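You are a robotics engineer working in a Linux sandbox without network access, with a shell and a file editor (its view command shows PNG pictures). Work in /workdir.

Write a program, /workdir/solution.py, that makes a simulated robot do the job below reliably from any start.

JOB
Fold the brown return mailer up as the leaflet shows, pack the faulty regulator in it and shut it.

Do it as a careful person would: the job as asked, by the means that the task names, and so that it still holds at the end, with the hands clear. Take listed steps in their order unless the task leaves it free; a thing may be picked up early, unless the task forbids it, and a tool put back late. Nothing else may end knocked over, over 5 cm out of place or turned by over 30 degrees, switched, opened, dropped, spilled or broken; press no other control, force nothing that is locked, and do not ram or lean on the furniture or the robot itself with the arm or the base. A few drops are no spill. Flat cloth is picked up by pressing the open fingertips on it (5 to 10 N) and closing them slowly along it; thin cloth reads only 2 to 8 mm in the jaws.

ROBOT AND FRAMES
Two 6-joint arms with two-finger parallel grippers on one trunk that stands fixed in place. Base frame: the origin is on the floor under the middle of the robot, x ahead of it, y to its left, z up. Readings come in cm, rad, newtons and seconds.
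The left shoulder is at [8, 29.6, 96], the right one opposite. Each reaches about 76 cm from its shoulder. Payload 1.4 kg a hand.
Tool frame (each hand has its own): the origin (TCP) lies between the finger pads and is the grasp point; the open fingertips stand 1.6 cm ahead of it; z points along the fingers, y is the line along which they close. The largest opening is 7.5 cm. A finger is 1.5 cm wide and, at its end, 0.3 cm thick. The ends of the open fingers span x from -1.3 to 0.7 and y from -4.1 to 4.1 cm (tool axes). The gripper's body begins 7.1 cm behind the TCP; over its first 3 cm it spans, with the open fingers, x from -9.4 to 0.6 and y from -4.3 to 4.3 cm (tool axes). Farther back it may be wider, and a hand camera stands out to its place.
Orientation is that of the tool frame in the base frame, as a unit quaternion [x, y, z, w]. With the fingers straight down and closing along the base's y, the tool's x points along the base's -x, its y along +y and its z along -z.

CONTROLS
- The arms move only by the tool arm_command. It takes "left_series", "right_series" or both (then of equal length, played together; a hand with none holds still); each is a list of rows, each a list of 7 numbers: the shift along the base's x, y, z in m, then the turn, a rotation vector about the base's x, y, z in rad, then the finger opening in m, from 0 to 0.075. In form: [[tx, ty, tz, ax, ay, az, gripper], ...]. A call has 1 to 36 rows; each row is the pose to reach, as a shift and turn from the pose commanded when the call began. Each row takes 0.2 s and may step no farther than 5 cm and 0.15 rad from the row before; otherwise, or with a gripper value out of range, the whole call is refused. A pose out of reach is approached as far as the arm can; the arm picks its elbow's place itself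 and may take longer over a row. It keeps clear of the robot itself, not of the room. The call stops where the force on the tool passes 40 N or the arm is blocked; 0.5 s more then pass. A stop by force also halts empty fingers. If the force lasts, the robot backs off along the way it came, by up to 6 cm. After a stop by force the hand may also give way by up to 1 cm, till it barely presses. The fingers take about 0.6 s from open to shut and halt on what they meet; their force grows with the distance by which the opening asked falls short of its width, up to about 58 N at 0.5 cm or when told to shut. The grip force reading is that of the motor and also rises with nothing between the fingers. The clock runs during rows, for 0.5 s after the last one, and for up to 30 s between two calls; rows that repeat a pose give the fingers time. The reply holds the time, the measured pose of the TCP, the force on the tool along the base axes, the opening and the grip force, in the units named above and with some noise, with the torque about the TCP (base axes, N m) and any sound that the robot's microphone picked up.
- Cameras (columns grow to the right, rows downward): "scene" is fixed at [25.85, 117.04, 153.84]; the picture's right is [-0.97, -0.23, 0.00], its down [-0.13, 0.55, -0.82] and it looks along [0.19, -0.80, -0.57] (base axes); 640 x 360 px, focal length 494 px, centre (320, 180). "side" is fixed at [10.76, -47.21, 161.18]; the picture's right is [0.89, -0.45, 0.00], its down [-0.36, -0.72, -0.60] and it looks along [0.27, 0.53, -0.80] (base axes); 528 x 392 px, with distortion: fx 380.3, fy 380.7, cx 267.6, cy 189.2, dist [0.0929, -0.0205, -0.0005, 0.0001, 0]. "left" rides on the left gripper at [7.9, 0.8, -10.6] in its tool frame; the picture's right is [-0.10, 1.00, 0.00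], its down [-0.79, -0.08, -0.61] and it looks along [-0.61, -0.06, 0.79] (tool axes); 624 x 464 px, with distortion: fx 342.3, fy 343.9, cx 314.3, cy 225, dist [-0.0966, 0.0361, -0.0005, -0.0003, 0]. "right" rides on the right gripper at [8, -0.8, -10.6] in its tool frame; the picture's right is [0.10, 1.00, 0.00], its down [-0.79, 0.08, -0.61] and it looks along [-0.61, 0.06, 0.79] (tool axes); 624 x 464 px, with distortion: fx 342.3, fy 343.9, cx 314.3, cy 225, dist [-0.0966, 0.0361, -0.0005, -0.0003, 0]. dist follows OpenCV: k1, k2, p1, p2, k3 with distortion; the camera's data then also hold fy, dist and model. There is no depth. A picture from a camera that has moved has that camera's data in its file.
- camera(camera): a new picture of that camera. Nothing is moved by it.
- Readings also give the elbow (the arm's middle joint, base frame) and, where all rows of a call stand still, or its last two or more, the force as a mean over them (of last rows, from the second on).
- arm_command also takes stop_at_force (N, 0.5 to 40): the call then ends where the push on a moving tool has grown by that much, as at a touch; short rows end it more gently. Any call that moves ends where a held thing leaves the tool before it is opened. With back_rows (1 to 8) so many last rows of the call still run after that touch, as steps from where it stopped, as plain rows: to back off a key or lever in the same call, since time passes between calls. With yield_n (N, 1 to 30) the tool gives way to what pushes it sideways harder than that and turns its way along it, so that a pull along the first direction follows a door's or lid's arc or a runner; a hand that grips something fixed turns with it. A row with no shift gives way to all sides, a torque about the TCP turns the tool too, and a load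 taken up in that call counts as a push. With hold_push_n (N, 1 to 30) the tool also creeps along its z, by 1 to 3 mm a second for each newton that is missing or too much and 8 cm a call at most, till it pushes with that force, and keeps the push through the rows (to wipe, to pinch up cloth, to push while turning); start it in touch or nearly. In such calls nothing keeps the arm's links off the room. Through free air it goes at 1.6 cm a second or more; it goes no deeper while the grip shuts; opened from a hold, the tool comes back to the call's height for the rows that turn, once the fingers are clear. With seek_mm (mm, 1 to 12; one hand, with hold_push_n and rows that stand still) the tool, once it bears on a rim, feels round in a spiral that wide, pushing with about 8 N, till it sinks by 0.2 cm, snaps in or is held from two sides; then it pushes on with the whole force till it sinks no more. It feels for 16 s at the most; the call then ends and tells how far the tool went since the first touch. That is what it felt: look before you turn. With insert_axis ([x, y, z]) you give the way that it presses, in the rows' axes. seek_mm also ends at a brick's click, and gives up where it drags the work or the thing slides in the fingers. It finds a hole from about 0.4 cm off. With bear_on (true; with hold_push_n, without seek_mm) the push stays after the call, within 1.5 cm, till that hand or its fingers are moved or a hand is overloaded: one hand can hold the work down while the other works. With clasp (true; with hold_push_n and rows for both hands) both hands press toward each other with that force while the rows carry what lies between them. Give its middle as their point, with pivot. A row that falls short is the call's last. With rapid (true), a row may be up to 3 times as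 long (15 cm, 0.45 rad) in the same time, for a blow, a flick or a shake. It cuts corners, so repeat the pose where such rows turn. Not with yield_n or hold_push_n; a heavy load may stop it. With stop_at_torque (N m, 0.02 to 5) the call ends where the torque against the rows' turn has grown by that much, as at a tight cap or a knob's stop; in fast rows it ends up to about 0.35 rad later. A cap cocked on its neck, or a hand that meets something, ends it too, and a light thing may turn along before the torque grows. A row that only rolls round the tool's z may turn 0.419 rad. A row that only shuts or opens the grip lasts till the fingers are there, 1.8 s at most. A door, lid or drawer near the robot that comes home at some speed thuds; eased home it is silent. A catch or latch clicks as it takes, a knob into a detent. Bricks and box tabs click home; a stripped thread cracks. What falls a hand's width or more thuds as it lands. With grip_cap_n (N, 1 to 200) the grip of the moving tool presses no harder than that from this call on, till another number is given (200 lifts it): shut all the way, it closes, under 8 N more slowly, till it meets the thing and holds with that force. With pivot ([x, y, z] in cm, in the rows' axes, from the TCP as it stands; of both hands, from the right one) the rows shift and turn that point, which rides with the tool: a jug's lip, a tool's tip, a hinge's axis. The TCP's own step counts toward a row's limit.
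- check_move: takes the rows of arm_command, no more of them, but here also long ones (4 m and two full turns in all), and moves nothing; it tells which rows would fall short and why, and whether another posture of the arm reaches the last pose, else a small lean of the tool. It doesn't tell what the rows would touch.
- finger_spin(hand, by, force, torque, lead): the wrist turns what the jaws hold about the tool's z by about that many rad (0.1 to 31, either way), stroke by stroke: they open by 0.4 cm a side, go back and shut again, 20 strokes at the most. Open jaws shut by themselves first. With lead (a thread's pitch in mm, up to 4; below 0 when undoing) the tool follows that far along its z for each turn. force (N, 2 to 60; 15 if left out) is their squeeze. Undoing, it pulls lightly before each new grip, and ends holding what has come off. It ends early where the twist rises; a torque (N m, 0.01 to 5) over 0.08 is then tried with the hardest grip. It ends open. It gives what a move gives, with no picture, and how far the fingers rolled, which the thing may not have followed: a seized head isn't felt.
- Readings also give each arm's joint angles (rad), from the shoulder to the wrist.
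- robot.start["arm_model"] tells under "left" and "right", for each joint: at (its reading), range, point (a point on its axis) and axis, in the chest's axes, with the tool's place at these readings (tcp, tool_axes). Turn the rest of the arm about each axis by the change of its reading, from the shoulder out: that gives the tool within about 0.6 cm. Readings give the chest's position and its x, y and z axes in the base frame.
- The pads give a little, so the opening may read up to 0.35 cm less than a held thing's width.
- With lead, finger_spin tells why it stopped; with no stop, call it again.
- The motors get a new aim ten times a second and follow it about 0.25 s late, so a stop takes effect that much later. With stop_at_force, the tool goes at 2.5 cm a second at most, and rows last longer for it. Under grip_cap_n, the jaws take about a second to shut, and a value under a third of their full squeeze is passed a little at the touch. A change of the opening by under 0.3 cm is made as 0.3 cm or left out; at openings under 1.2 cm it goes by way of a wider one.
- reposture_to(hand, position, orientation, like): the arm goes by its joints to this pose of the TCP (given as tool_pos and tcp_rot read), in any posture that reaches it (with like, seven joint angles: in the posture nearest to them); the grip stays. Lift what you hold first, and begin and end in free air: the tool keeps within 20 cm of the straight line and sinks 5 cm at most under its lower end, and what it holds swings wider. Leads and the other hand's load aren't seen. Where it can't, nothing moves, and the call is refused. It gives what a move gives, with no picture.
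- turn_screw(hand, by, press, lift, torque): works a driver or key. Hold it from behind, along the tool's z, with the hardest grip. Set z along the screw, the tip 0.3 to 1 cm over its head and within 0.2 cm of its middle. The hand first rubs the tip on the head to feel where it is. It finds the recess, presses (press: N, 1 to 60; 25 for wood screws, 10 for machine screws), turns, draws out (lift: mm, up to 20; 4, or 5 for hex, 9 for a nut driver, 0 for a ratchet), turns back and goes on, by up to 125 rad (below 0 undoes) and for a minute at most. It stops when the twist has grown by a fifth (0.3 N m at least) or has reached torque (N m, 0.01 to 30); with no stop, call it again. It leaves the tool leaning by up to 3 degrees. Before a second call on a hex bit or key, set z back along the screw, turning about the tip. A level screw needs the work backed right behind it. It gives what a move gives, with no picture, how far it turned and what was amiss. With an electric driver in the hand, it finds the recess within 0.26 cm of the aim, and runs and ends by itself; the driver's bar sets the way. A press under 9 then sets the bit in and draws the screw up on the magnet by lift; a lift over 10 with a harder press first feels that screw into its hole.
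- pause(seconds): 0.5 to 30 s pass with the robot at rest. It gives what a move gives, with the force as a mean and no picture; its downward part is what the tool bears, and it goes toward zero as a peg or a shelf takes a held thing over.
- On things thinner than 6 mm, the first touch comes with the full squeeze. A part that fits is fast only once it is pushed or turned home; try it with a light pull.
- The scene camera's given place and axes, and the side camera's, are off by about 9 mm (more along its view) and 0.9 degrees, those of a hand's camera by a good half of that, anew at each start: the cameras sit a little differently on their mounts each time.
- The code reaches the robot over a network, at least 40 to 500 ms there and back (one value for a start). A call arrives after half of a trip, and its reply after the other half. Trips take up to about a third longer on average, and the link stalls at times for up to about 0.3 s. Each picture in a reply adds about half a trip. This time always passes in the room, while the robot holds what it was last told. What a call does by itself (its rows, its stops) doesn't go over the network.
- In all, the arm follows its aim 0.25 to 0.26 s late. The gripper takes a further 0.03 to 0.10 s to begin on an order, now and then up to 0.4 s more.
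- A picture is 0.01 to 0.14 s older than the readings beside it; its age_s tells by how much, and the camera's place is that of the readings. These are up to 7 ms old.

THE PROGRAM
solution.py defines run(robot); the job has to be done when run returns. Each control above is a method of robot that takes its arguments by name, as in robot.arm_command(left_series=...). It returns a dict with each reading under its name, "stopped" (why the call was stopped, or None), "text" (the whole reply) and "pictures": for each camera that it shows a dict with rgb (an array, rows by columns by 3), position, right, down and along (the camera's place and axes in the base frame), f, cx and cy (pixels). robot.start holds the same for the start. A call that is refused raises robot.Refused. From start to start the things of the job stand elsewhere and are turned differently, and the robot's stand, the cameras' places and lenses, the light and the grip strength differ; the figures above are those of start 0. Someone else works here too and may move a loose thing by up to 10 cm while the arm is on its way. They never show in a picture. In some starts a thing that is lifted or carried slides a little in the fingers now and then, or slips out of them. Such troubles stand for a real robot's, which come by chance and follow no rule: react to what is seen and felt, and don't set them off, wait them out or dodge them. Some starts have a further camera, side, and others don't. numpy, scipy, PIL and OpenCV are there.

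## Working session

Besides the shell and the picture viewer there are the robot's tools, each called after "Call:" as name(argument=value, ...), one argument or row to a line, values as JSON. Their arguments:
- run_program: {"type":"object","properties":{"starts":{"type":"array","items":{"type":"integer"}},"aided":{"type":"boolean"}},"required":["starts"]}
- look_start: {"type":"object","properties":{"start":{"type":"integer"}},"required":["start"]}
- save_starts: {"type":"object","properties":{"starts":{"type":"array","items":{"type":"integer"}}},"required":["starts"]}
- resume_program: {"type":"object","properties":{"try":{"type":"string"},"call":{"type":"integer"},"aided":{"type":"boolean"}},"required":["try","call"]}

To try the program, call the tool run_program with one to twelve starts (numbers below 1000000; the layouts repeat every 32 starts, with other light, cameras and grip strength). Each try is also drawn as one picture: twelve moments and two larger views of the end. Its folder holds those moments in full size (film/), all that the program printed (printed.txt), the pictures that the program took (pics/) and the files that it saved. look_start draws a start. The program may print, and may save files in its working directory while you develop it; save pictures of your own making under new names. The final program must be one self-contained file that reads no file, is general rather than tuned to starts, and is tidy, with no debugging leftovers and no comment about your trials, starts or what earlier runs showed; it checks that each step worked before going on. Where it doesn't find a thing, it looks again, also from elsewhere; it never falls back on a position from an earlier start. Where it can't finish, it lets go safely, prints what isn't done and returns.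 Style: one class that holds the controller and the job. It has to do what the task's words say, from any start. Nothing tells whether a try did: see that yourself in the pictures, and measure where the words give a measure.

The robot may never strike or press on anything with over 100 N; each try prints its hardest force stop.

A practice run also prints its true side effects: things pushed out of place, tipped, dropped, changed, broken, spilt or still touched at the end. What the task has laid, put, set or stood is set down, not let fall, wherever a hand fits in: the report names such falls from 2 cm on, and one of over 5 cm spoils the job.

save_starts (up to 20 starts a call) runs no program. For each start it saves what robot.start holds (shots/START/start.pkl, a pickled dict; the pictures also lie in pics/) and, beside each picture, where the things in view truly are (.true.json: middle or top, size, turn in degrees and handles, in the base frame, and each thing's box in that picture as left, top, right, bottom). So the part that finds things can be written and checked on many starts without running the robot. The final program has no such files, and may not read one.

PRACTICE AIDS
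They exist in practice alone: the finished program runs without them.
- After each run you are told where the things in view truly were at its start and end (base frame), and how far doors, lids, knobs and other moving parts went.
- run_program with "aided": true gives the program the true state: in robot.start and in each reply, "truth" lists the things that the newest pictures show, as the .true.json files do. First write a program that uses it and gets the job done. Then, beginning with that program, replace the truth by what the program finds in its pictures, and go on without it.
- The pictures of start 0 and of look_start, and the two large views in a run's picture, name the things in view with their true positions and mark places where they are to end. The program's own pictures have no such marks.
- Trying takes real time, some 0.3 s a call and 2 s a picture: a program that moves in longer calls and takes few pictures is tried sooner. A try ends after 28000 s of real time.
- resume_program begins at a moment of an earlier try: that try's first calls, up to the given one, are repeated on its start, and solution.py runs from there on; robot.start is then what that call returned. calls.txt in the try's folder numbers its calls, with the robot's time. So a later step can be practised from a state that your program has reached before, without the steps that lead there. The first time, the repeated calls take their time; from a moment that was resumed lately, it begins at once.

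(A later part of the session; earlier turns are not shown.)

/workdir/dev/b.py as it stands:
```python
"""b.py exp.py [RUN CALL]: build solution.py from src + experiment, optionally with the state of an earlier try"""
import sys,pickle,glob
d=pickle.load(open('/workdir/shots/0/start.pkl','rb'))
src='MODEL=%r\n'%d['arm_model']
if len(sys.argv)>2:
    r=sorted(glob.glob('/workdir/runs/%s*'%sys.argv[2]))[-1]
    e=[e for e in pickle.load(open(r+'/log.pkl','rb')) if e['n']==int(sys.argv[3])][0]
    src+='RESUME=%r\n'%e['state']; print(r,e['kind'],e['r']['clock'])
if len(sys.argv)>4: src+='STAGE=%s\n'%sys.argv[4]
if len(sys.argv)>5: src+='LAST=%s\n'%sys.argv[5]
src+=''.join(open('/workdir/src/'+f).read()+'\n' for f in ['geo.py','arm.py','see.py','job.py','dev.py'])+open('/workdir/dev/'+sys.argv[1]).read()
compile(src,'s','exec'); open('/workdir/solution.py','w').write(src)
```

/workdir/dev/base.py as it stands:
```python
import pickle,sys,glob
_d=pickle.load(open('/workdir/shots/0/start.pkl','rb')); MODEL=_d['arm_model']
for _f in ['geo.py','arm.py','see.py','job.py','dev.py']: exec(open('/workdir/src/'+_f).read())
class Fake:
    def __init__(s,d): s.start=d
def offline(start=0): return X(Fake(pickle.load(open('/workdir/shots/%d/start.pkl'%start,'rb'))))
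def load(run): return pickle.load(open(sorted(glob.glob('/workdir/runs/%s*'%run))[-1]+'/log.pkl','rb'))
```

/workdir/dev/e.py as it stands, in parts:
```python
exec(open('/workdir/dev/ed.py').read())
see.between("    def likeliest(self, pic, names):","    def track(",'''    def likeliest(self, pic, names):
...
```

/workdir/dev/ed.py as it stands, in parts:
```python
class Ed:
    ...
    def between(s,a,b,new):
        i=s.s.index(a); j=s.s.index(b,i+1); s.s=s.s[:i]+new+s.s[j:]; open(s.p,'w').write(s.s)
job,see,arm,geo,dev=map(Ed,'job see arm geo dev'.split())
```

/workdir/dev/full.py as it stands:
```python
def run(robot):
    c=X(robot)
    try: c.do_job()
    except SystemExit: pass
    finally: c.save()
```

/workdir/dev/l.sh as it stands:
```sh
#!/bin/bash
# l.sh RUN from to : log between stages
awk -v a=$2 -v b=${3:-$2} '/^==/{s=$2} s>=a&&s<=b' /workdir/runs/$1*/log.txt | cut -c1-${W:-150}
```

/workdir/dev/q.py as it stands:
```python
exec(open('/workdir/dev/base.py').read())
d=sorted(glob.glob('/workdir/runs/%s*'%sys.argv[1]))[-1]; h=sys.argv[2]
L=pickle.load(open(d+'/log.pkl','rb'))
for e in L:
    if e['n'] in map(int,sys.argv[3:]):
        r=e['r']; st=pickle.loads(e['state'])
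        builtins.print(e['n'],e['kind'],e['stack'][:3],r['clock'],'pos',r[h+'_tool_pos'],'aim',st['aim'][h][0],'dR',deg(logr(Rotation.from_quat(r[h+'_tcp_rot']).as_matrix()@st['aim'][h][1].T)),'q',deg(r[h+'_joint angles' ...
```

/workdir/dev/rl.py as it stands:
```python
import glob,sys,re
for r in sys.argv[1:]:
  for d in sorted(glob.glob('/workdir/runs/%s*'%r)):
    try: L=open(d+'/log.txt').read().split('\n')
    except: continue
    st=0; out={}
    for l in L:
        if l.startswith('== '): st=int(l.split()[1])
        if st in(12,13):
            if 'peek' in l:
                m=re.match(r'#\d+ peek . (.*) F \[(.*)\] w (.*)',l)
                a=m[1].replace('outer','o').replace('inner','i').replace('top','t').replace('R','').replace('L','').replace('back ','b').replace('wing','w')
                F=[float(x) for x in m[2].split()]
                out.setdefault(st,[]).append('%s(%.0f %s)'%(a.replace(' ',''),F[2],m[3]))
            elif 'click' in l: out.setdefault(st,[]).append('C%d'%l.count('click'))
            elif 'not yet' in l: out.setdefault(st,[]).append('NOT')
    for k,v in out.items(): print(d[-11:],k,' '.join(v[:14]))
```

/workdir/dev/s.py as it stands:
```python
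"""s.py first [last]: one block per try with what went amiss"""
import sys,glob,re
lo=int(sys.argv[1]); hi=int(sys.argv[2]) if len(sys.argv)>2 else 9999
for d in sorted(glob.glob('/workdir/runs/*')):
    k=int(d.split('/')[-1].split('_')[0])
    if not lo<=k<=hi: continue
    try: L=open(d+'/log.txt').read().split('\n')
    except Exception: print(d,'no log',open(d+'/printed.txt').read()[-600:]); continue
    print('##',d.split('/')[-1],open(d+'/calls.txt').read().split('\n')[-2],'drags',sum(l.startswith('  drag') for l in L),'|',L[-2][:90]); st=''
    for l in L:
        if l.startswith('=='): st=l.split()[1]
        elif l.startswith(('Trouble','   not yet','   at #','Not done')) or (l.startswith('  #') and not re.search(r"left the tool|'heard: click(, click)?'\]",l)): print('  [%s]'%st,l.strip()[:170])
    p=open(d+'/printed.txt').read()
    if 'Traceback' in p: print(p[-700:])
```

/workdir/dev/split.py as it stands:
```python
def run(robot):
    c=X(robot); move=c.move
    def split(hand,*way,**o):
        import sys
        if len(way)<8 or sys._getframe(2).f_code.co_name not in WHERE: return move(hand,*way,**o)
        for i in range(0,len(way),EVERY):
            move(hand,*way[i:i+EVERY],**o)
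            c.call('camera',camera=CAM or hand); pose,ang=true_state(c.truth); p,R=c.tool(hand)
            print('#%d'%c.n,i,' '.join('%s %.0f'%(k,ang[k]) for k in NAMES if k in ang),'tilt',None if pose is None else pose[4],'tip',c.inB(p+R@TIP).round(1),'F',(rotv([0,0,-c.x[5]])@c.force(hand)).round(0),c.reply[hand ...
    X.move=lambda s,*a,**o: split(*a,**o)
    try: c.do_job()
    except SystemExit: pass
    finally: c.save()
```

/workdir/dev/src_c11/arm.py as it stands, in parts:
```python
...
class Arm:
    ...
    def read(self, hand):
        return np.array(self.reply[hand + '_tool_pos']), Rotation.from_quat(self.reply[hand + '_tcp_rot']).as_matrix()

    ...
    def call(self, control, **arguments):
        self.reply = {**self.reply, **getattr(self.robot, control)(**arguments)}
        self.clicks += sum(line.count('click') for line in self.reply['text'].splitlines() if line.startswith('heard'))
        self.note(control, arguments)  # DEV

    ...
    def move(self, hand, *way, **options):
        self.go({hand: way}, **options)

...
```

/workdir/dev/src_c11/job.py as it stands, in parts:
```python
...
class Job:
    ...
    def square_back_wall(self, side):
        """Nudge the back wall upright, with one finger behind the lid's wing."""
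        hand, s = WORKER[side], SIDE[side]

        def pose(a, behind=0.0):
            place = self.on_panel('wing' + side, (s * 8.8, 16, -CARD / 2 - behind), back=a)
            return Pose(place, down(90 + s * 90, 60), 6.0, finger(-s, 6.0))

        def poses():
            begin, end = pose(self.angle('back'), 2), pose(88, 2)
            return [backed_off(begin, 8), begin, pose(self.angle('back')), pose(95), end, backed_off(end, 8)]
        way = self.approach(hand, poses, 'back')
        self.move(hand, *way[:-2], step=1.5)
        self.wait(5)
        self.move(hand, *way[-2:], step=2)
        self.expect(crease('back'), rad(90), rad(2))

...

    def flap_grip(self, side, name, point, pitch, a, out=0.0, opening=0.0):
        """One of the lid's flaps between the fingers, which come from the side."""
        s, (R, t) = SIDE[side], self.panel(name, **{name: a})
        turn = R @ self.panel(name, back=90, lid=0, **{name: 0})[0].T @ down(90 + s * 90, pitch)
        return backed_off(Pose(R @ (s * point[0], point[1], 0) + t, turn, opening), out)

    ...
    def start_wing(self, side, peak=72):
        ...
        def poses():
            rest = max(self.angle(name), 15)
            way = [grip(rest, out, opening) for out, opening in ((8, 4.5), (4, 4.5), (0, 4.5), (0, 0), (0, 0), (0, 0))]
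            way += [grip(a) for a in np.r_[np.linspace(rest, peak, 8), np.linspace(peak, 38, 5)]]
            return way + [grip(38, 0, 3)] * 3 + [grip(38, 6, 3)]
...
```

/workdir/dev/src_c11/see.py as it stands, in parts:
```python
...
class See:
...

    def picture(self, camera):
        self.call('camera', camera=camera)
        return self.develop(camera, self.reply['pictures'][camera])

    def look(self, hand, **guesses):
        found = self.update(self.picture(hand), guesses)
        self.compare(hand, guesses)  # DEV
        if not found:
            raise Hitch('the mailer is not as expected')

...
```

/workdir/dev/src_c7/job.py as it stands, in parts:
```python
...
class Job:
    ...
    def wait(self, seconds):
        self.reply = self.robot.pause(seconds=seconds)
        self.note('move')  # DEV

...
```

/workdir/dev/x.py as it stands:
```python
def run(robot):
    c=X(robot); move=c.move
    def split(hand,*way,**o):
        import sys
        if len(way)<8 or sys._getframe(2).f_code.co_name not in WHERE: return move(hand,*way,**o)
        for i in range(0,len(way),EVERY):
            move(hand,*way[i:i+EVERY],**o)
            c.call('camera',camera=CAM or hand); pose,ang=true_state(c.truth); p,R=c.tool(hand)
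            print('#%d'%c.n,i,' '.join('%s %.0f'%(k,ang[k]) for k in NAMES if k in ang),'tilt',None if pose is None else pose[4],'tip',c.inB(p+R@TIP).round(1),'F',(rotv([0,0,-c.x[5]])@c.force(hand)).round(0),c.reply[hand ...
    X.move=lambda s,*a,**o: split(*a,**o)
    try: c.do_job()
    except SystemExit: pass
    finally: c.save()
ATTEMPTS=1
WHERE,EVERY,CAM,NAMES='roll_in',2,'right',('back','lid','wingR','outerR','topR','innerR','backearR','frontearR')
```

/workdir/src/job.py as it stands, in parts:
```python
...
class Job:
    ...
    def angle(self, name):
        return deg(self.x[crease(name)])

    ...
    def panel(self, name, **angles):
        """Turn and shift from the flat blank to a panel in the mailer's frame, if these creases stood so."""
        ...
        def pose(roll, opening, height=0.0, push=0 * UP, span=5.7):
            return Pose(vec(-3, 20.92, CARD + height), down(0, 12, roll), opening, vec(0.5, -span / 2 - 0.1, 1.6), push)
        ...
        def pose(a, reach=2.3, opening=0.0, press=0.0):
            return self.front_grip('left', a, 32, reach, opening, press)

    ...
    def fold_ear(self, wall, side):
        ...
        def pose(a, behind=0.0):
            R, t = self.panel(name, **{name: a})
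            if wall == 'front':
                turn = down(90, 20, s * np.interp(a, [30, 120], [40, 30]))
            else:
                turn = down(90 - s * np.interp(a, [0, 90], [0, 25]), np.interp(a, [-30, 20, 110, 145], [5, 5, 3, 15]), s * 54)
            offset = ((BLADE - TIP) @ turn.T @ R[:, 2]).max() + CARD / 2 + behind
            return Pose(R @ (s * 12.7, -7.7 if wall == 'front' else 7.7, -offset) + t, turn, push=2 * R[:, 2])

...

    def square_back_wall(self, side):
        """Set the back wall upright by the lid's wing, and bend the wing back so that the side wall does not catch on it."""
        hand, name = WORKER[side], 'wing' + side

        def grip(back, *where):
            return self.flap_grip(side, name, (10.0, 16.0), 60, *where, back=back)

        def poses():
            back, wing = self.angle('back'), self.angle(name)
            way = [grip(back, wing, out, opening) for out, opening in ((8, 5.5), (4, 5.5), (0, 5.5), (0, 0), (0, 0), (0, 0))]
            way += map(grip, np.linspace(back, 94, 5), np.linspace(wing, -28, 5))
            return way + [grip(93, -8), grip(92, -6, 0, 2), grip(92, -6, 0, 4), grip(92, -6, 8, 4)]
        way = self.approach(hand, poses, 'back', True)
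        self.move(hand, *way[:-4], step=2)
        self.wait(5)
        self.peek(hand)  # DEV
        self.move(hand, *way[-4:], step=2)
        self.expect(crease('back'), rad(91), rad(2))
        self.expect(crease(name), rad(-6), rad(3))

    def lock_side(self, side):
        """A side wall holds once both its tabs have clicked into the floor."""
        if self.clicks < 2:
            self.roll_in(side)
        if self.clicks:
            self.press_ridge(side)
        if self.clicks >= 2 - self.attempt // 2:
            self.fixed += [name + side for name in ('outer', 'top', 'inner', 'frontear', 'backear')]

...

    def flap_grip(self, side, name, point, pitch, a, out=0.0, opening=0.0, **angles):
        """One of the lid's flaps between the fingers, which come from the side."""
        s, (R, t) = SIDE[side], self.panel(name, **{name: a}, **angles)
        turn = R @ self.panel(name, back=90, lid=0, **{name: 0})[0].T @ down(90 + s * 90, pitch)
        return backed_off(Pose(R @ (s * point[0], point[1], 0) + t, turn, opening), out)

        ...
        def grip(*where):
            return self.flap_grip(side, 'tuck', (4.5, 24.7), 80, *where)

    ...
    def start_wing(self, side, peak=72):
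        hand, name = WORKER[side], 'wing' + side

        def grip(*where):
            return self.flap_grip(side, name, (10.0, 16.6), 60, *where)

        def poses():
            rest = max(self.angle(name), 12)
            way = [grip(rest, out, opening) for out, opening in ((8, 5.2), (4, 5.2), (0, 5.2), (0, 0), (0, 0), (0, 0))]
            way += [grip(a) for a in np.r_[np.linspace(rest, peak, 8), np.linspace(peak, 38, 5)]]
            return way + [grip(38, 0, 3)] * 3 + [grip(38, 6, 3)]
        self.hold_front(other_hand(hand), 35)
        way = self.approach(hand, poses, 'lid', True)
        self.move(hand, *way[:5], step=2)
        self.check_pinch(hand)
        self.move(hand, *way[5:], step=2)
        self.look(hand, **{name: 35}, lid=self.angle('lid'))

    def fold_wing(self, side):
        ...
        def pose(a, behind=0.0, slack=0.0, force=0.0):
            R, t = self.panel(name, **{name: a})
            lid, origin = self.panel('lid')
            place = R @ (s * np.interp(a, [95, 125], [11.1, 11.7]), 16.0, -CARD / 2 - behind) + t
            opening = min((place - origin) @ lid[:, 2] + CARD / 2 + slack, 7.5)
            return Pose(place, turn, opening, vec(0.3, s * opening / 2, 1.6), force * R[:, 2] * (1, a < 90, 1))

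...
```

```bash
cd /workdir && cat > dev/e1.py <<'EOF'
exec(open('/workdir/dev/ed.py').read())
old=open('/workdir/dev/src_c11/job.py').read()
i=old.index("    def square_back_wall(self, side):"); j=old.index("    def lock_side(self")
job.between("    def square_back_wall(self, side):","    def lock_side(self",old[i:j])
job('''"""Nudge the back wall upright, with one finger behind the lid's wing."""''','''"""Nudge the back wall upright, with one finger behind the lid's wing; any farther, and the side wall would catch on that."""''')
job("pose(self.angle('back')), pose(95), end","pose(self.angle('back')), pose(91.5), end")
job("def flap_grip(self, side, name, point, pitch, a, out=0.0, opening=0.0, **angles):","def flap_grip(self, side, name, point, pitch, a, out=0.0, opening=0.0):")
job("self.panel(name, **{name: a}, **angles)","self.panel(name, **{name: a})")
job("""            rest = max(self.angle(name), 12)
            way = [grip(rest, out, opening) for out, opening in ((8, 5.2), (4, 5.2), (0, 5.2),""","""            rest = max(self.angle(name), 15)
            way = [grip(rest, out, opening) for out, opening in ((8, 4.5), (4, 4.5), (0, 4.5),""")
job("""        self.move(hand, *way[5:], step=2)
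        self.look(hand, **{name: 35}, lid=self.angle('lid'))""","""        self.move(hand, *way[5:-9], step=2)
        self.wait(10)
        self.move(hand, *way[-9:], step=2)
        self.look(hand, **{name: 40}, lid=self.angle('lid'))""")
job("np.linspace(peak, 38, 5)]]\n            return way + [grip(38, 0, 3)] * 3 + [grip(38, 6, 3)]","np.linspace(peak, 42, 5)]]\n            return way + [grip(42, 0, 3)] * 3 + [grip(42, 6, 3)]")
job("np.interp(a, [95, 125], [11.1, 11.7])","np.interp(a, [55, 85, 95, 125], [11.7, 11.1, 11.1, 11.7])")
see("""    def picture(self, camera):
        self.call('camera'""","""    def picture(self, camera):
        \"\"\"A picture is older than the readings beside it, so the arm comes to rest first.\"\"\"
        self.wait(0.6)
        self.call('camera'""")
EOF
python3 dev/e1.py; diff src/job.py dev/src_c11/job.py; python3 dev/b.py full.py
```

```text
480c480
<         self.go({holder: [self.tipped(holder, (0, 5.8, 0), (-1, 0, 0), (30 + self.attempt) * (self.angle('front') < 20), 0.6)], hand: [outside]}, step=1)
---
>         self.go({holder: [self.tipped(holder, (0, 5.8, 0), (-1, 0, 0), (26 + 2 * self.attempt) * (self.angle('front') < 20), 0.6)], hand: [outside]}, step=1)
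551c551
<         """Nudge the back wall upright, with one finger behind the lid's wing; any farther, and the side wall would catch on that."""
---
>         """Nudge the back wall upright, with one finger behind the lid's wing."""
560c560
<             return [backed_off(begin, 8), begin, pose(self.angle('back')), pose(91.5), end, backed_off(end, 8)]
---
>             return [backed_off(begin, 8), begin, pose(self.angle('back')), pose(95), end, backed_off(end, 8)]
655,661c655,657
<         """Poses for taking the regulator across its round body and for setting it down, chosen for their reach and room."""
<         def grips(turned, skew, twist, pitch):
<             return (Pose(vec(*self.regulator[:2], TABLE + 1.3), down(deg(self.regulator[2]) + turned + skew, pitch), 7.5),
<                     Pose(vec(0, -0.3, 1.17), down(180 + skew - twist, pitch)))
< 
<         def rating(choice):
<             take, put = grips(*choice)
---
>         """Poses for taking the regulator across its round body and for setting it down, chosen for their reach."""
>         def rating(grips):
>             take, put = grips
665,667c661,664
<             reach = np.interp(margin.min(), [-1, 0.14, 0.3], [-2.3, 0, 0.02])
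<             return reach + 0.15 * min(hand_gap, 1) + 0.06 * min(wrist_gap, 3) - 0.004 * choice[2]
<         return grips(*max(lattice([0, 180], [-25, -12, 0, 12, 25], [0, 10, 20], [20, 30, 40]), key=rating))
---
>             return min(margin.min(), 0.3) + 0.15 * min(hand_gap, 1) + 0.06 * min(wrist_gap, 3)
>         return max(((Pose(vec(*self.regulator[:2], TABLE + 1.3), down(deg(self.regulator[2]) + turned + skew, pitch), 7.5),
>                      Pose(vec(0, -0.3, 1.17), down(180 + skew, pitch)))
>                     for turned, skew, pitch in lattice([0, 180], [-25, -12, 0, 12, 25], [20, 30, 40])), key=rating)
752,753c749,750
<             way += [grip(a) for a in np.r_[np.linspace(rest, peak, 8), np.linspace(peak, 42, 5)]]
<             return way + [grip(42, 0, 3)] * 3 + [grip(42, 6, 3)]
---
>             way += [grip(a) for a in np.r_[np.linspace(rest, peak, 8), np.linspace(peak, 38, 5)]]
>             return way + [grip(38, 0, 3)] * 3 + [grip(38, 6, 3)]
758,761c755,756
<         self.move(hand, *way[5:-9], step=2)
<         self.wait(10)
<         self.move(hand, *way[-9:], step=2)
<         self.look(hand, **{name: 40}, lid=self.angle('lid'))
---
>         self.move(hand, *way[5:], step=2)
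>         self.look(hand, **{name: 35}, lid=self.angle('lid'))
771c766
<             place = R @ (s * np.interp(a, [55, 85, 95, 125], [11.7, 11.1, 11.1, 11.7]), 16.0, -CARD / 2 - behind) + t
---
>             place = R @ (s * np.interp(a, [95, 125], [11.1, 11.7]), 16.0, -CARD / 2 - behind) + t
```

Call:
run_program(
  starts=[7,27,28,29,30,31],
  aided=true,
)

```text
start 7: the program ran to its end; ended at 1123 s after 408 calls; force stops 0; side effects: none; picture: runs/086_start7/film.png
truly, at the start (base frame, cm): brown return mailer middle [46.5, 20.9, 74.1], turned -17.0 degrees; faulty regulator middle [52.2, -13.7, 76.0], turned 155.0 degrees; brown return mailer inside top [46.7, 21.3, 74.3], turned -17.0 degrees; brown return mailer left outer wall middle [35.1, 24.5, 74.1], turned to -0.0 degrees (shut 90.0, open 0.0); brown return mailer left wall top middle [32.2, 25.4, 74.1], turned to -0.0 degrees (shut 90.0, open 0.0); brown return mailer left front ear middle [33.2, 16.6, 74.1], turned to -0.0 degrees (shut 90.0, open 0.0); brown return mailer left inner wall middle [29.4, 26.3, 74.1], turned to 0.0 degrees (shut 90.0, open 0.0); brown return mailer left back ear middle [38.1, 32.2, 74.1], turned to 0.0 degrees (shut 90.0, open 0.0); brown return mailer front wall middle [44.1, 13.0, 74.1], turned to 0.0 degrees (shut 90.0, open 0.0); brown return mailer back wall middle [49.0, 28.9, 74.1], turned to -0.0 degrees (shut 90.0, open 0.0); brown return mailer left lid wing middle [41.9, 39.8, 74.1], turned to 0.0 degrees (shut 90.0, open 0.0); brown return mailer lid middle [51.5, 36.6, 74.1], turned to -0.0 degrees (shut 90.0, open 0.0); brown return mailer right outer wall middle [58.0, 17.3, 74.1], turned to -0.0 degrees (shut 90.0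, open 0.0); brown return mailer right front ear middle [55.0, 9.7, 74.1], turned to -0.0 degrees (shut 90.0, open 0.0); brown return mailer right back ear middle [59.9, 25.3, 74.1], turned to 0.0 degrees (shut 90.0, open 0.0); brown return mailer right wall top middle [60.8, 16.4, 74.1], turned to 0.0 degrees (shut 90.0, open 0.0)
truly, at the end (base frame, cm): brown return mailer middle [39.6, 12.2, 74.1], turned -86.0 degrees; faulty regulator middle [40.1, 11.3, 75.9], turned -86.0 degrees; brown return mailer inside top [40.0, 12.2, 74.3], turned -86.0 degrees; brown return mailer left wall top middle [39.0, 21.2, 79.4], turned to 92.1 degrees (shut 90.0, open 0.0); brown return mailer left front ear middle [35.7, 20.9, 76.7], turned to 89.5 degrees (shut 90.0, open 0.0); brown return mailer left outer wall middle [38.9, 21.5, 76.8], turned to 89.5 degrees (shut 90.0, open 0.0); brown return mailer left inner wall middle [39.0, 20.8, 76.8], turned to 87.1 degrees (shut 90.0, open 0.0); brown return mailer left lid wing middle [39.0, 20.3, 77.3], turned to 91.7 degrees (shut 90.0, open 0.0); brown return mailer left back ear middle [42.1, 21.4, 76.6], turned to 89.5 degrees (shut 90.0, open 0.0); brown return mailer lid middle [39.6, 12.2, 79.2], turned to 91.0 degrees (shut 90.0, open 0.0); brown return mailer front wall middle [33.9, 11.8, 76.8], turned to 89.1 degrees (shut 90.0, open 0.0); brown return mailer tuck flap middle [34.2, 11.8, 76.7], turned to 88.5 degrees (shut 90.0, open 0.0); regulator tray middle [52.6, -13.9, 74.7], turned 155.0 degrees; brown return mailer back wall middle [45.2, 12.6, 76.8], turned to 91.4 degrees (shut 90.0, open 0.0)
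truly, parts that move: brown return mailer left outer wall turns from 90 (shut) to 0 (open) degrees: -0 at the start, -0 to 90.5 on the way, 89.5 at the end; brown return mailer left wall top turns from 90 (shut) to 0 (open) degrees: -0 at the start, -0 to 98.1 on the way, 92.1 at the end; brown return mailer left front ear turns from 90 (shut) to 0 (open) degrees: -0 at the start, -0 to 165.7 on the way, 89.5 at the end; brown return mailer left inner wall turns from 90 (shut) to 0 (open) degrees: 0 at the start, 0 to 111.3 on the way, 87.1 at the end; brown return mailer left back ear turns from 90 (shut) to 0 (open) degrees: 0 at the start, -53.6 to 147.8 on the way, 89.5 at the end; brown return mailer front wall turns from 90 (shut) to 0 (open) degrees: 0 at the start, 0 to 91.4 on the way, 89.1 at the end; brown return mailer back wall turns from 90 (shut) to 0 (open) degrees: -0 at the start, -0.1 to 153.1 on the way, 91.4 at the end; brown return mailer left lid wing turns from 90 (shut) to 0 (open) degrees: 0 at the start, 0 to 153.7 on the way, 91.7 at the end
20 408 The regulator is packed and the mailer is shut.

start 27: the program ran to its end; ended at 1130 s after 480 calls; force stops 1, the hardest at 44 N; side effects: none; picture: runs/086_start27/film.png
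truly, at the start (base frame, cm): brown return mailer middle [46.3, 26.2, 74.1], turned -112.0 degrees; faulty regulator middle [52.9, -12.2, 76.0], turned -161.0 degrees; brown return mailer inside top [46.6, 26.0, 74.3], turned -112.0 degrees; brown return mailer right front ear middle [34.5, 18.5, 74.1], turned to -0.0 degrees (shut 90.0, open 0.0); brown return mailer front wall middle [38.6, 29.2, 74.1], turned to 0.0 degrees (shut 90.0, open 0.0); brown return mailer right outer wall middle [41.9, 15.0, 74.1], turned to -0.0 degrees (shut 90.0, open 0.0); brown return mailer right wall top middle [40.8, 12.3, 74.1], turned to 0.0 degrees (shut 90.0, open 0.0); brown return mailer right inner wall middle [39.7, 9.5, 74.1], turned to 0.0 degrees (shut 90.0, open 0.0); brown return mailer left front ear middle [42.9, 39.9, 74.1], turned to -0.0 degrees (shut 90.0, open 0.0); brown return mailer right back ear middle [49.6, 12.5, 74.1], turned to 0.0 degrees (shut 90.0, open 0.0); brown return mailer back wall middle [54.0, 23.1, 74.1], turned to -0.0 degrees (shut 90.0, open 0.0); brown return mailer left outer wall middle [50.7, 37.3, 74.1], turned to -0.0 degrees (shut 90.0, open 0.0); brown return mailer left wall top middle [51.8, 40.1, 74.1], turned to 0.0 degrees (shut 90.0, open 0.0); brown return mailer left inner wall middle [52.9, 42.8, 74.1], turned to 0.0 degrees (shut 90.0, open 0.0); brown return mailer left back ear middle [58.1, 33.8, 74.1], turned to 0.0 degrees (shut 90.0, open 0.0); brown return mailer right lid wing middle [57.9, 10.7, 74.1], turned to 0.0 degrees (shut 90.0, open 0.0)
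truly, at the end (base frame, cm): brown return mailer middle [40.7, 11.4, 74.1], turned -87.0 degrees; faulty regulator middle [41.0, 11.1, 75.9], turned -86.0 degrees; brown return mailer left wall top middle [40.2, 20.4, 79.4], turned to 92.5 degrees (shut 90.0, open 0.0); brown return mailer left front ear middle [37.0, 20.2, 76.7], turned to 89.5 degrees (shut 90.0, open 0.0); brown return mailer left outer wall middle [40.1, 20.7, 76.8], turned to 89.5 degrees (shut 90.0, open 0.0); brown return mailer left inner wall middle [40.2, 20.0, 76.8], turned to 86.7 degrees (shut 90.0, open 0.0); brown return mailer left lid wing middle [40.2, 19.6, 77.3], turned to 90.7 degrees (shut 90.0, open 0.0); brown return mailer left back ear middle [43.3, 20.6, 76.6], turned to 89.5 degrees (shut 90.0, open 0.0); brown return mailer lid middle [40.7, 11.4, 79.2], turned to 91.0 degrees (shut 90.0, open 0.0); brown return mailer front wall middle [35.0, 11.1, 76.8], turned to 89.0 degrees (shut 90.0, open 0.0); brown return mailer tuck flap middle [35.3, 11.1, 76.7], turned to 88.5 degrees (shut 90.0, open 0.0); regulator tray middle [53.3, -12.1, 74.7], turned -161.0 degrees; brown return mailer back wall middle [46.3, 11.7, 76.8], turned to 91.4 degrees (shut 90.0, open 0.0)
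truly, parts that move: brown return mailer right front ear turns from 90 (shut) to 0 (open) degrees: -0 at the start, -0 to 156.3 on the way, 89.5 at the end; brown return mailer front wall turns from 90 (shut) to 0 (open) degrees: 0 at the start, 0 to 95.8 on the way, 89 at the end; brown return mailer right outer wall turns from 90 (shut) to 0 (open) degrees: -0 at the start, -0.2 to 90.5 on the way, 89.5 at the end; brown return mailer right wall top turns from 90 (shut) to 0 (open) degrees: 0 at the start, -0.2 to 99.3 on the way, 92.3 at the end; brown return mailer right inner wall turns from 90 (shut) to 0 (open) degrees: 0 at the start, 0 to 108.5 on the way, 87 at the end; brown return mailer left front ear turns from 90 (shut) to 0 (open) degrees: -0 at the start, -0 to 165.5 on the way, 89.5 at the end; brown return mailer right back ear turns from 90 (shut) to 0 (open) degrees: 0 at the start, -58.3 to 148.9 on the way, 89.5 at the end; brown return mailer back wall turns from 90 (shut) to 0 (open) degrees: -0 at the start, -0.1 to 154.5 on the way, 91.4 at the end
20 480 The regulator is packed and the mailer is shut.

start 28: the program ran to its end; ended at 1014 s after 427 calls; force stops 0; side effects: none; picture: runs/086_start28/film.png
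truly, at the start (base frame, cm): brown return mailer middle [39.4, 5.6, 74.1], turned -80.0 degrees; faulty regulator middle [51.8, -25.6, 76.0], turned 40.0 degrees; brown return mailer inside top [39.7, 5.7, 74.3], turned -80.0 degrees; brown return mailer left inner wall middle [36.3, 23.2, 74.1], turned to 0.0 degrees (shut 90.0, open 0.0); brown return mailer left wall top middle [36.8, 20.4, 74.1], turned to 0.0 degrees (shut 90.0, open 0.0); regulator tray middle [51.5, -25.9, 74.7], turned 40.0 degrees; brown return mailer left outer wall middle [37.3, 17.4, 74.1], turned to -0.0 degrees (shut 90.0, open 0.0); brown return mailer left front ear middle [29.4, 15.5, 74.1], turned to -0.0 degrees (shut 90.0, open 0.0); brown return mailer left back ear middle [45.5, 18.3, 74.1], turned to 0.0 degrees (shut 90.0, open 0.0)
truly, at the end (base frame, cm): brown return mailer middle [42.7, 12.5, 74.1], turned -87.0 degrees; faulty regulator middle [42.9, 12.8, 75.9], turned 96.0 degrees; brown return mailer inside top [43.1, 12.5, 74.3], turned -87.0 degrees; brown return mailer left wall top middle [42.3, 21.5, 79.4], turned to 92.4 degrees (shut 90.0, open 0.0); regulator tray middle [51.5, -25.9, 74.7], turned 40.0 degrees; brown return mailer left front ear middle [39.1, 21.3, 76.7], turned to 89.5 degrees (shut 90.0, open 0.0); brown return mailer left outer wall middle [42.3, 21.8, 76.8], turned to 89.5 degrees (shut 90.0, open 0.0); brown return mailer left inner wall middle [42.3, 21.1, 76.8], turned to 86.8 degrees (shut 90.0, open 0.0); brown return mailer left lid wing middle [42.4, 20.6, 77.3], turned to 93.2 degrees (shut 90.0, open 0.0); brown return mailer left back ear middle [45.4, 21.6, 76.6], turned to 89.5 degrees (shut 90.0, open 0.0); brown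 return mailer front wall middle [37.0, 12.2, 76.8], turned to 89.2 degrees (shut 90.0, open 0.0); brown return mailer tuck flap middle [37.3, 12.2, 76.7], turned to 88.4 degrees (shut 90.0, open 0.0); brown return mailer lid middle [42.8, 12.5, 79.2], turned to 91.1 degrees (shut 90.0, open 0.0); brown return mailer back wall middle [48.3, 12.7, 76.8], turned to 91.3 degrees (shut 90.0, open 0.0)
truly, parts that move: brown return mailer left inner wall turns from 90 (shut) to 0 (open) degrees: 0 at the start, 0 to 109 on the way, 86.8 at the end; brown return mailer left wall top turns from 90 (shut) to 0 (open) degrees: 0 at the start, -0.2 to 98.9 on the way, 92.4 at the end; brown return mailer left outer wall turns from 90 (shut) to 0 (open) degrees: -0 at the start, -0 to 90.5 on the way, 89.5 at the end; brown return mailer left front ear turns from 90 (shut) to 0 (open) degrees: -0 at the start, -0 to 167.3 on the way, 89.5 at the end; brown return mailer left back ear turns from 90 (shut) to 0 (open) degrees: 0 at the start, -47.9 to 145.9 on the way, 89.5 at the end; brown return mailer front wall turns from 90 (shut) to 0 (open) degrees: 0 at the start, 0 to 97 on the way, 89.2 at the end; brown return mailer back wall turns from 90 (shut) to 0 (open) degrees: -0 at the start, -0.1 to 151.5 on the way, 91.3 at the end; brown return mailer right front ear turns from 90 (shut) to 0 (open) degrees: -0 at the start, -0 to 153.7 on the way, 89.5 at the end
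20 427 The regulator is packed and the mailer is shut.

start 29: the program ran to its end; ended at 1147 s after 430 calls; force stops 0; side effects: none; picture: runs/086_start29/film.png
truly, at the start (base frame, cm): brown return mailer middle [39.6, 9.9, 74.1], turned -59.0 degrees; faulty regulator middle [42.8, -28.1, 76.0], turned -89.0 degrees; brown return mailer inside top [39.9, 10.1, 74.3], turned -59.0 degrees; brown return mailer right front ear middle [38.5, -4.2, 74.1], turned to -0.0 degrees (shut 90.0, open 0.0); brown return mailer left front ear middle [26.6, 15.4, 74.1], turned to -0.0 degrees (shut 90.0, open 0.0); brown return mailer front wall middle [32.5, 5.6, 74.1], turned to 0.0 degrees (shut 90.0, open 0.0); brown return mailer left outer wall middle [33.4, 20.1, 74.1], turned to -0.0 degrees (shut 90.0, open 0.0); brown return mailer left wall top middle [31.8, 22.7, 74.1], turned to 0.0 degrees (shut 90.0, open 0.0); brown return mailer left inner wall middle [30.3, 25.2, 74.1], turned to 0.0 degrees (shut 90.0, open 0.0); brown return mailer right outer wall middle [45.8, -0.4, 74.1], turned to -0.0 degrees (shut 90.0, open 0.0); brown return mailer right wall top middle [47.3, -3.0, 74.1], turned to 0.0 degrees (shut 90.0, open 0.0); brown return mailer right inner wall middle [48.9, -5.5, 74.1], turned to 0.0 degrees (shut 90.0, open 0.0); brown return mailer left back ear middle [40.6, 23.9, 74.1], turned to 0.0 degrees (shut 90.0, open 0.0); brown return mailer back wall middle [46.7, 14.2, 74.1], turned to -0.0 degrees (shut 90.0, open 0.0); regulator tray middle [42.8, -27.7, 74.7], turned -89.0 degrees; brown return mailer left lid wing middle [48.5, 27.1, 74.1], turned to 0.0 degrees (shut 90.0, open 0.0)
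truly, at the end (base frame, cm): brown return mailer middle [39.0, 9.4, 74.1], turned -92.0 degrees; faulty regulator middle [39.6, 8.6, 75.9], turned -90.0 degrees; brown return mailer inside top [39.4, 9.4, 74.3], turned -92.0 degrees; regulator tray middle [42.8, -27.7, 74.7], turned -89.0 degrees; brown return mailer left wall top middle [39.3, 18.5, 79.4], turned to 91.4 degrees (shut 90.0, open 0.0); brown return mailer left front ear middle [36.1, 18.6, 76.7], turned to 89.5 degrees (shut 90.0, open 0.0); brown return mailer left outer wall middle [39.3, 18.8, 76.8], turned to 89.5 degrees (shut 90.0, open 0.0); brown return mailer left inner wall middle [39.3, 18.1, 76.8], turned to 87.8 degrees (shut 90.0, open 0.0); brown return mailer left lid wing middle [39.3, 17.5, 77.3], turned to 93.5 degrees (shut 90.0, open 0.0); brown return mailer left back ear middle [42.4, 18.4, 76.6], turned to 89.5 degrees (shut 90.0, open 0.0); brown return mailer lid middle [39.0, 9.4, 79.2], turned to 91.0 degrees (shut 90.0, open 0.0); brown return mailer front wall middle [33.3, 9.6, 76.8], turned to 89.1 degrees (shut 90.0, open 0.0); brown return mailer tuck flap middle [33.6, 9.6, 76.7], turned to 88.5 degrees (shut 90.0, open 0.0)
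truly, parts that move: brown return mailer right front ear turns from 90 (shut) to 0 (open) degrees: -0 at the start, -0 to 162.2 on the way, 89.5 at the end; brown return mailer left front ear turns from 90 (shut) to 0 (open) degrees: -0 at the start, -0 to 159 on the way, 89.5 at the end; brown return mailer front wall turns from 90 (shut) to 0 (open) degrees: 0 at the start, 0 to 91.4 on the way, 89.1 at the end; brown return mailer left outer wall turns from 90 (shut) to 0 (open) degrees: -0 at the start, -0 to 90.5 on the way, 89.5 at the end; brown return mailer left wall top turns from 90 (shut) to 0 (open) degrees: 0 at the start, 0 to 98.1 on the way, 91.4 at the end; brown return mailer left inner wall turns from 90 (shut) to 0 (open) degrees: 0 at the start, 0 to 111.4 on the way, 87.8 at the end; brown return mailer right outer wall turns from 90 (shut) to 0 (open) degrees: -0 at the start, -0 to 90.5 on the way, 89.5 at the end; brown return mailer right wall top turns from 90 (shut) to 0 (open) degrees: 0 at the start, 0 to 98.1 on the way, 92.2 at the end
20 430 The regulator is packed and the mailer is shut.

start 30: the program ran to its end; ended at 1230 s after 439 calls; force stops 0; side effects: none; picture: runs/086_start30/film.png
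truly, at the start (base frame, cm): brown return mailer middle [49.3, 27.9, 74.1], turned -58.0 degrees; faulty regulator middle [56.7, -11.7, 76.0], turned -88.0 degrees; brown return mailer inside top [49.6, 28.1, 74.3], turned -58.0 degrees; brown return mailer left front ear middle [36.3, 33.3, 74.1], turned to -0.0 degrees (shut 90.0, open 0.0); brown return mailer front wall middle [42.2, 23.5, 74.1], turned to 0.0 degrees (shut 90.0, open 0.0); brown return mailer left outer wall middle [42.9, 38.1, 74.1], turned to -0.0 degrees (shut 90.0, open 0.0); brown return mailer left wall top middle [41.4, 40.6, 74.1], turned to 0.0 degrees (shut 90.0, open 0.0); brown return mailer right front ear middle [48.4, 13.8, 74.1], turned to -0.0 degrees (shut 90.0, open 0.0); brown return mailer left inner wall middle [39.8, 43.1, 74.1], turned to 0.0 degrees (shut 90.0, open 0.0); brown return mailer right outer wall middle [55.6, 17.7, 74.1], turned to -0.0 degrees (shut 90.0, open 0.0); brown return mailer left back ear middle [50.2, 41.9, 74.1], turned to 0.0 degrees (shut 90.0, open 0.0); brown return mailer back wall middle [56.3, 32.3, 74.1], turned to -0.0 degrees (shut 90.0, open 0.0); brown return mailer right wall top middle [57.2, 15.1, 74.1], turned to 0.0 degrees (shut 90.0, open 0.0); brown return mailer right inner wall middle [58.7, 12.7, 74.1], turned to 0.0 degrees (shut 90.0, open 0.0); brown return mailer right back ear middle [62.2, 22.5, 74.1], turned to 0.0 degrees (shut 90.0, open 0.0); brown return mailer left lid wing middle [58.0, 45.2, 74.1], turned to 0.0 degrees (shut 90.0, open 0.0)
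truly, at the end (base frame, cm): brown return mailer middle [40.0, 11.7, 74.1], turned -87.0 degrees; faulty regulator middle [40.5, 10.9, 75.9], turned -88.0 degrees; brown return mailer left wall top middle [39.5, 20.8, 79.4], turned to 92.4 degrees (shut 90.0, open 0.0); brown return mailer left front ear middle [36.3, 20.6, 76.7], turned to 89.5 degrees (shut 90.0, open 0.0); brown return mailer left outer wall middle [39.5, 21.1, 76.8], turned to 89.5 degrees (shut 90.0, open 0.0); brown return mailer left inner wall middle [39.5, 20.4, 76.8], turned to 86.8 degrees (shut 90.0, open 0.0); brown return mailer left lid wing middle [39.5, 19.9, 77.3], turned to 91.6 degrees (shut 90.0, open 0.0); brown return mailer left back ear middle [42.6, 20.9, 76.6], turned to 89.5 degrees (shut 90.0, open 0.0); brown return mailer lid middle [40.0, 11.7, 79.2], turned to 91.0 degrees (shut 90.0, open 0.0); brown return mailer front wall middle [34.3, 11.4, 76.8], turned to 89.1 degrees (shut 90.0, open 0.0); brown return mailer tuck flap middle [34.6, 11.5, 76.7], turned to 88.5 degrees (shut 90.0, open 0.0); brown return mailer back wall middle [45.6, 12.0, 76.8], turned to 91.4 degrees (shut 90.0, open 0.0)
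truly, parts that move: brown return mailer left front ear turns from 90 (shut) to 0 (open) degrees: -0 at the start, -0 to 166.4 on the way, 89.5 at the end; brown return mailer front wall turns from 90 (shut) to 0 (open) degrees: 0 at the start, 0 to 91.4 on the way, 89.1 at the end; brown return mailer left outer wall turns from 90 (shut) to 0 (open) degrees: -0 at the start, -0.2 to 90.5 on the way, 89.5 at the end; brown return mailer left wall top turns from 90 (shut) to 0 (open) degrees: 0 at the start, 0 to 98.8 on the way, 92.4 at the end; brown return mailer right front ear turns from 90 (shut) to 0 (open) degrees: -0 at the start, -0 to 160.4 on the way, 89.5 at the end; brown return mailer left inner wall turns from 90 (shut) to 0 (open) degrees: 0 at the start, 0 to 105 on the way, 86.8 at the end; brown return mailer right outer wall turns from 90 (shut) to 0 (open) degrees: -0 at the start, -0 to 90.4 on the way, 89.5 at the end; brown return mailer left back ear turns from 90 (shut) to 0 (open) degrees: 0 at the start, -49.4 to 144.6 on the way, 89.5 at the end
20 439 The regulator is packed and the mailer is shut.

start 31: the program ran to its end; ended at 582 s after 231 calls; force stops 0; side effects: none; picture: runs/086_start31/film.png
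truly, at the start (base frame, cm): brown return mailer middle [46.9, 12.7, 74.1], turned -75.0 degrees; faulty regulator middle [40.1, -25.2, 76.0], turned 173.0 degrees; brown return mailer inside top [47.3, 12.8, 74.3], turned -75.0 degrees; brown return mailer left front ear middle [36.0, 21.6, 74.1], turned to -0.0 degrees (shut 90.0, open 0.0); brown return mailer front wall middle [39.0, 10.5, 74.1], turned to 0.0 degrees (shut 90.0, open 0.0); brown return mailer left outer wall middle [43.7, 24.3, 74.1], turned to -0.0 degrees (shut 90.0, open 0.0); brown return mailer left wall top middle [42.9, 27.2, 74.1], turned to 0.0 degrees (shut 90.0, open 0.0); brown return mailer left inner wall middle [42.2, 30.0, 74.1], turned to 0.0 degrees (shut 90.0, open 0.0); brown return mailer right front ear middle [42.1, -0.5, 74.1], turned to -0.0 degrees (shut 90.0, open 0.0); regulator tray middle [40.5, -25.3, 74.7], turned 173.0 degrees; brown return mailer left back ear middle [51.8, 26.0, 74.1], turned to 0.0 degrees (shut 90.0, open 0.0); brown return mailer right inner wall middle [51.7, -4.5, 74.1], turned to 0.0 degrees (shut 90.0, open 0.0); brown return mailer back wall middle [55.0, 14.9, 74.1], turned to -0.0 degrees (shut 90.0, open 0.0); brown return mailer right wall top middle [50.9, -1.7, 74.1], turned to 0.0 degrees (shut 90.0, open 0.0); brown return mailer right outer wall middle [50.1, 1.2, 74.1], turned to -0.0 degrees (shut 90.0, open 0.0); brown return mailer left lid wing middle [60.2, 26.9, 74.1], turned to 0.0 degrees (shut 90.0, open 0.0)
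truly, at the end (base frame, cm): brown return mailer middle [43.2, 14.0, 74.1], turned -80.0 degrees; faulty regulator middle [40.1, -25.2, 76.0], turned 173.0 degrees; brown return mailer inside top [43.5, 14.1, 74.3], turned -80.0 degrees; brown return mailer left inner wall middle [40.0, 31.6, 74.2], turned to -0.0 degrees (shut 90.0, open 0.0); regulator tray middle [40.5, -25.3, 74.7], turned 173.0 degrees; brown return mailer left wall top middle [40.5, 28.7, 74.2], turned to 0.2 degrees (shut 90.0, open 0.0); brown return mailer left front ear middle [34.2, 24.0, 76.3], turned to 0.0 degrees (shut 90.0, open 0.0); brown return mailer left lid wing middle [49.1, 25.4, 84.8], turned to 0.2 degrees (shut 90.0, open 0.0); brown return mailer left outer wall middle [41.0, 25.8, 74.2], turned to 0.2 degrees (shut 90.0, open 0.0); brown return mailer left back ear middle [48.2, 26.3, 76.4], turned to -24.0 degrees (shut 90.0, open 0.0); brown return mailer tuck flap middle [51.8, 15.6, 92.4], turned to 17.3 degrees (shut 90.0, open 0.0); brown return mailer lid middle [50.9, 15.4, 84.7], turned to 0.1 degrees (shut 90.0, open 0.0); brown return mailer front wall middle [36.2, 12.7, 76.3], turned to 56.4 degrees (shut 90.0, open 0.0); brown return mailer back wall middle [49.3, 15.1, 76.8], turned to 78.0 degrees (shut 90.0, open 0.0)
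truly, parts that move: brown return mailer left front ear turns from 90 (shut) to 0 (open) degrees: -0 at the start, -0 to 0.6 on the way, 0 at the end; brown return mailer front wall turns from 90 (shut) to 0 (open) degrees: 0 at the start, 0 to 96.9 on the way, 56.4 at the end; brown return mailer left outer wall turns from 90 (shut) to 0 (open) degrees: -0 at the start, -0 to 1 on the way, 0.2 at the end; brown return mailer left wall top turns from 90 (shut) to 0 (open) degrees: 0 at the start, 0 to 0.4 on the way, 0.2 at the end; brown return mailer left inner wall turns from 90 (shut) to 0 (open) degrees: 0 at the start, 0 to 0 on the way, -0 at the end; brown return mailer right front ear turns from 90 (shut) to 0 (open) degrees: -0 at the start, -0 to 154.1 on the way, 91.4 at the end; brown return mailer left back ear turns from 90 (shut) to 0 (open) degrees: 0 at the start, -57.1 to 0.3 on the way, -24 at the end; brown return mailer right inner wall turns from 90 (shut) to 0 (open) degrees: 0 at the start, 0 to 0 on the way, -0 at the end
9 231 #230 l (42.6 12.4 -82) err(-0.6 -1.6 -2.1) front 56 back 78 | front=57 1284/56 80%204 s11
```

```bash
cd /workdir; python3 dev/s.py 086; bash dev/l.sh 086_start31 8 9 | cut -c1-200; python3 dev/rl.py 086 | cut -c1-170;  sed -i 's/^import gc/import gc/' dev/q.py
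```

```text
## 086_start27 480 1129.9 s arm_command drags 5 | The regulator is packed and the mailer is shut.
  [7] not yet folding the crease "front" [40]
  [13] #335 ['heard: click, click', 'stopped in row 3 (left hand): the force on the tool passed its limit at 44 N (the readings are from after the ']
  [13] Trouble while rolling in a side wall: stopped in row 3 (left hand): the force on the tool passed its limit at 44 N (the readings are from after the stop); the commanded p
  [13] at #335 <lambda>>lock_side>roll_in>move>go
## 086_start28 427 1013.6 s arm_command drags 3 | The regulator is packed and the mailer is shut.
## 086_start29 430 1147.1 s arm_command drags 3 | The regulator is packed and the mailer is shut.
  [9] not yet folding the crease "backearR" [11]
## 086_start30 439 1230.1 s arm_command drags 5 | The regulator is packed and the mailer is shut.
  [4] not yet folding the crease "tuck" [11]
## 086_start31 231 582.1 s arm_command drags 4 | #230 l (42.6 12.4 -82) err(-0.6 -1.6 -2.1) front 56 back 78 | front=57 1284/56 80%204 s11 
  [9] not yet folding the crease "backearR" [-25]
  [9] not yet folding the crease "backearR" [-23]
  [9] not yet folding the crease "backearR" [-23]
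  [9] not yet folding the crease "backearR" [-21]
  [9] Not done: folding the crease "backearR", and all that comes after it.
## 086_start7 408 1122.4 s arm_command drags 2 | The regulator is packed and the mailer is shut.
== 8 folding the crease "frontearR" 171
#175 l (43.6 15.1 2) err(-0.3 -1.1 -2.5)  |  766/2 85%159 s16 
   pinch 0.22
#181 r (42.5 10.8 -83) err(-0.3 -1.2 -2.1) front 90 |  725/6 85%215 s8 f0.35
#184 r (42.6 10.6 -83) err(-0.2 -1.4 -1.4)  |  480/9 93%305 s7 
#187 peek r  frontearR 154 F [-0.04  2.83  0.1 ] w 0.0
#190 r (42.4 10.8 -83) err(-0.3 -1.2 -1.9) frontearR 92 | frontearR=90 923/15 88%376 s3 
== 9 folding the crease "backearR" 190
#193 r (42.6 10.6 -83) err(-0.1 -1.4 -1.7)  |  592/17 87%171 s5 
#196 peek r  back 78 F [ 0.29 -0.14  1.7 ] w 0.0
#199 r (42.3 11.1 -81) err(-0.0 -1.6 -2.2)  | back=78 backearR=-25 1059/14 89%251 s18 
   not yet folding the crease "backearR" [-25]
#202 r (42.4 11.3 -81) err(0.1 -1.3 -2.0)  |  596/22 89%181 s5 
#205 peek r  backearL -23 backearR -23 F [ 0.79 -2.66  2.1 ] w 0.0
#208 r (42.1 11.6 -81) err(-0.1 -1.5 -2.1)  | back=77 backearR=-23 1137/12 87%254 s8 
   not yet folding the crease "backearR" [-23]
#211 r (42.3 11.7 -81) err(0.1 -1.4 -2.1)  |  606/21 91%198 s4 
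#214 peek r   F [ 1.04 -1.69  0.7 ] w 0.0
#217 r (41.9 11.9 -80) err(-0.1 -1.4 -2.4)  | back=77 backearR=-23 1167/20 88%244 s8 
   not yet folding the crease "backearR" [-23]
#220 r (42.2 12.0 -80) err(0.2 -1.3 -1.8)  |  607/19 90%185 s4 
#223 peek r  back 75 F [ 0.9  -1.88  2.4 ] w 0.0
#226 r (41.8 12.3 -80) err(-0.1 -1.4 -2.3)  | back=77 backearR=-21 1148/12 89%255 s6 
   not yet folding the crease "backearR" [-21]
Not done: folding the crease "backearR", and all that comes after it.
#230 l (42.6 12.4 -82) err(-0.6 -1.6 -2.1) front 56 back 78 | front=57 1284/56 80%204 s11 
086_start27 12 o90t99i38frontear90(4 3.7) t72i108(1 0.89) b88(10 0.89) (16 0.89) (25 0.89) C2 t94i86(20 0.0)
086_start27 13 o90t99i40frontear96(4 3.66) t69i111frontear90(9 0.85) t74i106(20 0.89) t80i101(29 0.89) C2 t94i86(24 0.0)
086_start28 12 o90t98i40(2 3.74) t70i110(6 0.85) (15 0.89) (22 0.89) t74i106(27 0.89) C2 t94i86(18 0.0)
086_start28 13 o90t99i39frontear95backear90(5 3.66) t71i109frontear90(6 0.93) t79i102(9 0.89) C2 (27 0.89) t94i87(24 0.0)
086_start29 12 o89t98i41frontear92(2 3.66) t69i111backear90(10 0.86) C2 t80i101(13 0.92) t94i86(22 0.0)
086_start29 13 o89t98i42frontear91(3 3.66) t70i110(7 0.89) t79i101(12 0.92) C2 (28 0.89) t93i87(24 0.0)
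086_start30 12 o90t98i42frontear93(2 3.51) t69i111frontear90(8 0.89) C2 t80i100(9 0.93) t94i86(19 0.0)
086_start30 13 o90t99i41frontear95backear90(2 3.63) t75i105frontear90(6 0.93) C2 t80i100(20 0.89) t94i86(24 0.0)
/086_start7 12 o90t98i41(1 3.67) t69i111(6 0.88) C2 t80i100(10 0.94) t94i86(20 0.0)
/086_start7 13 o89t98i40frontear94(3 3.72) t70i110frontear90(4 0.88) C2 t81i100(18 0.94) t94i87(23 0.0)
```

```bash
cd /workdir && (cat dev/split.py; echo "ATTEMPTS=1"; echo "WHERE,EVERY,CAM,NAMES='fold_ear',1,'right',('back','lid','wingR','backearR')") > dev/x.py; python3 dev/b.py x.py 086_start31 190 9 9
```

```text
/workdir/runs/086_start31 pic 473.5
```

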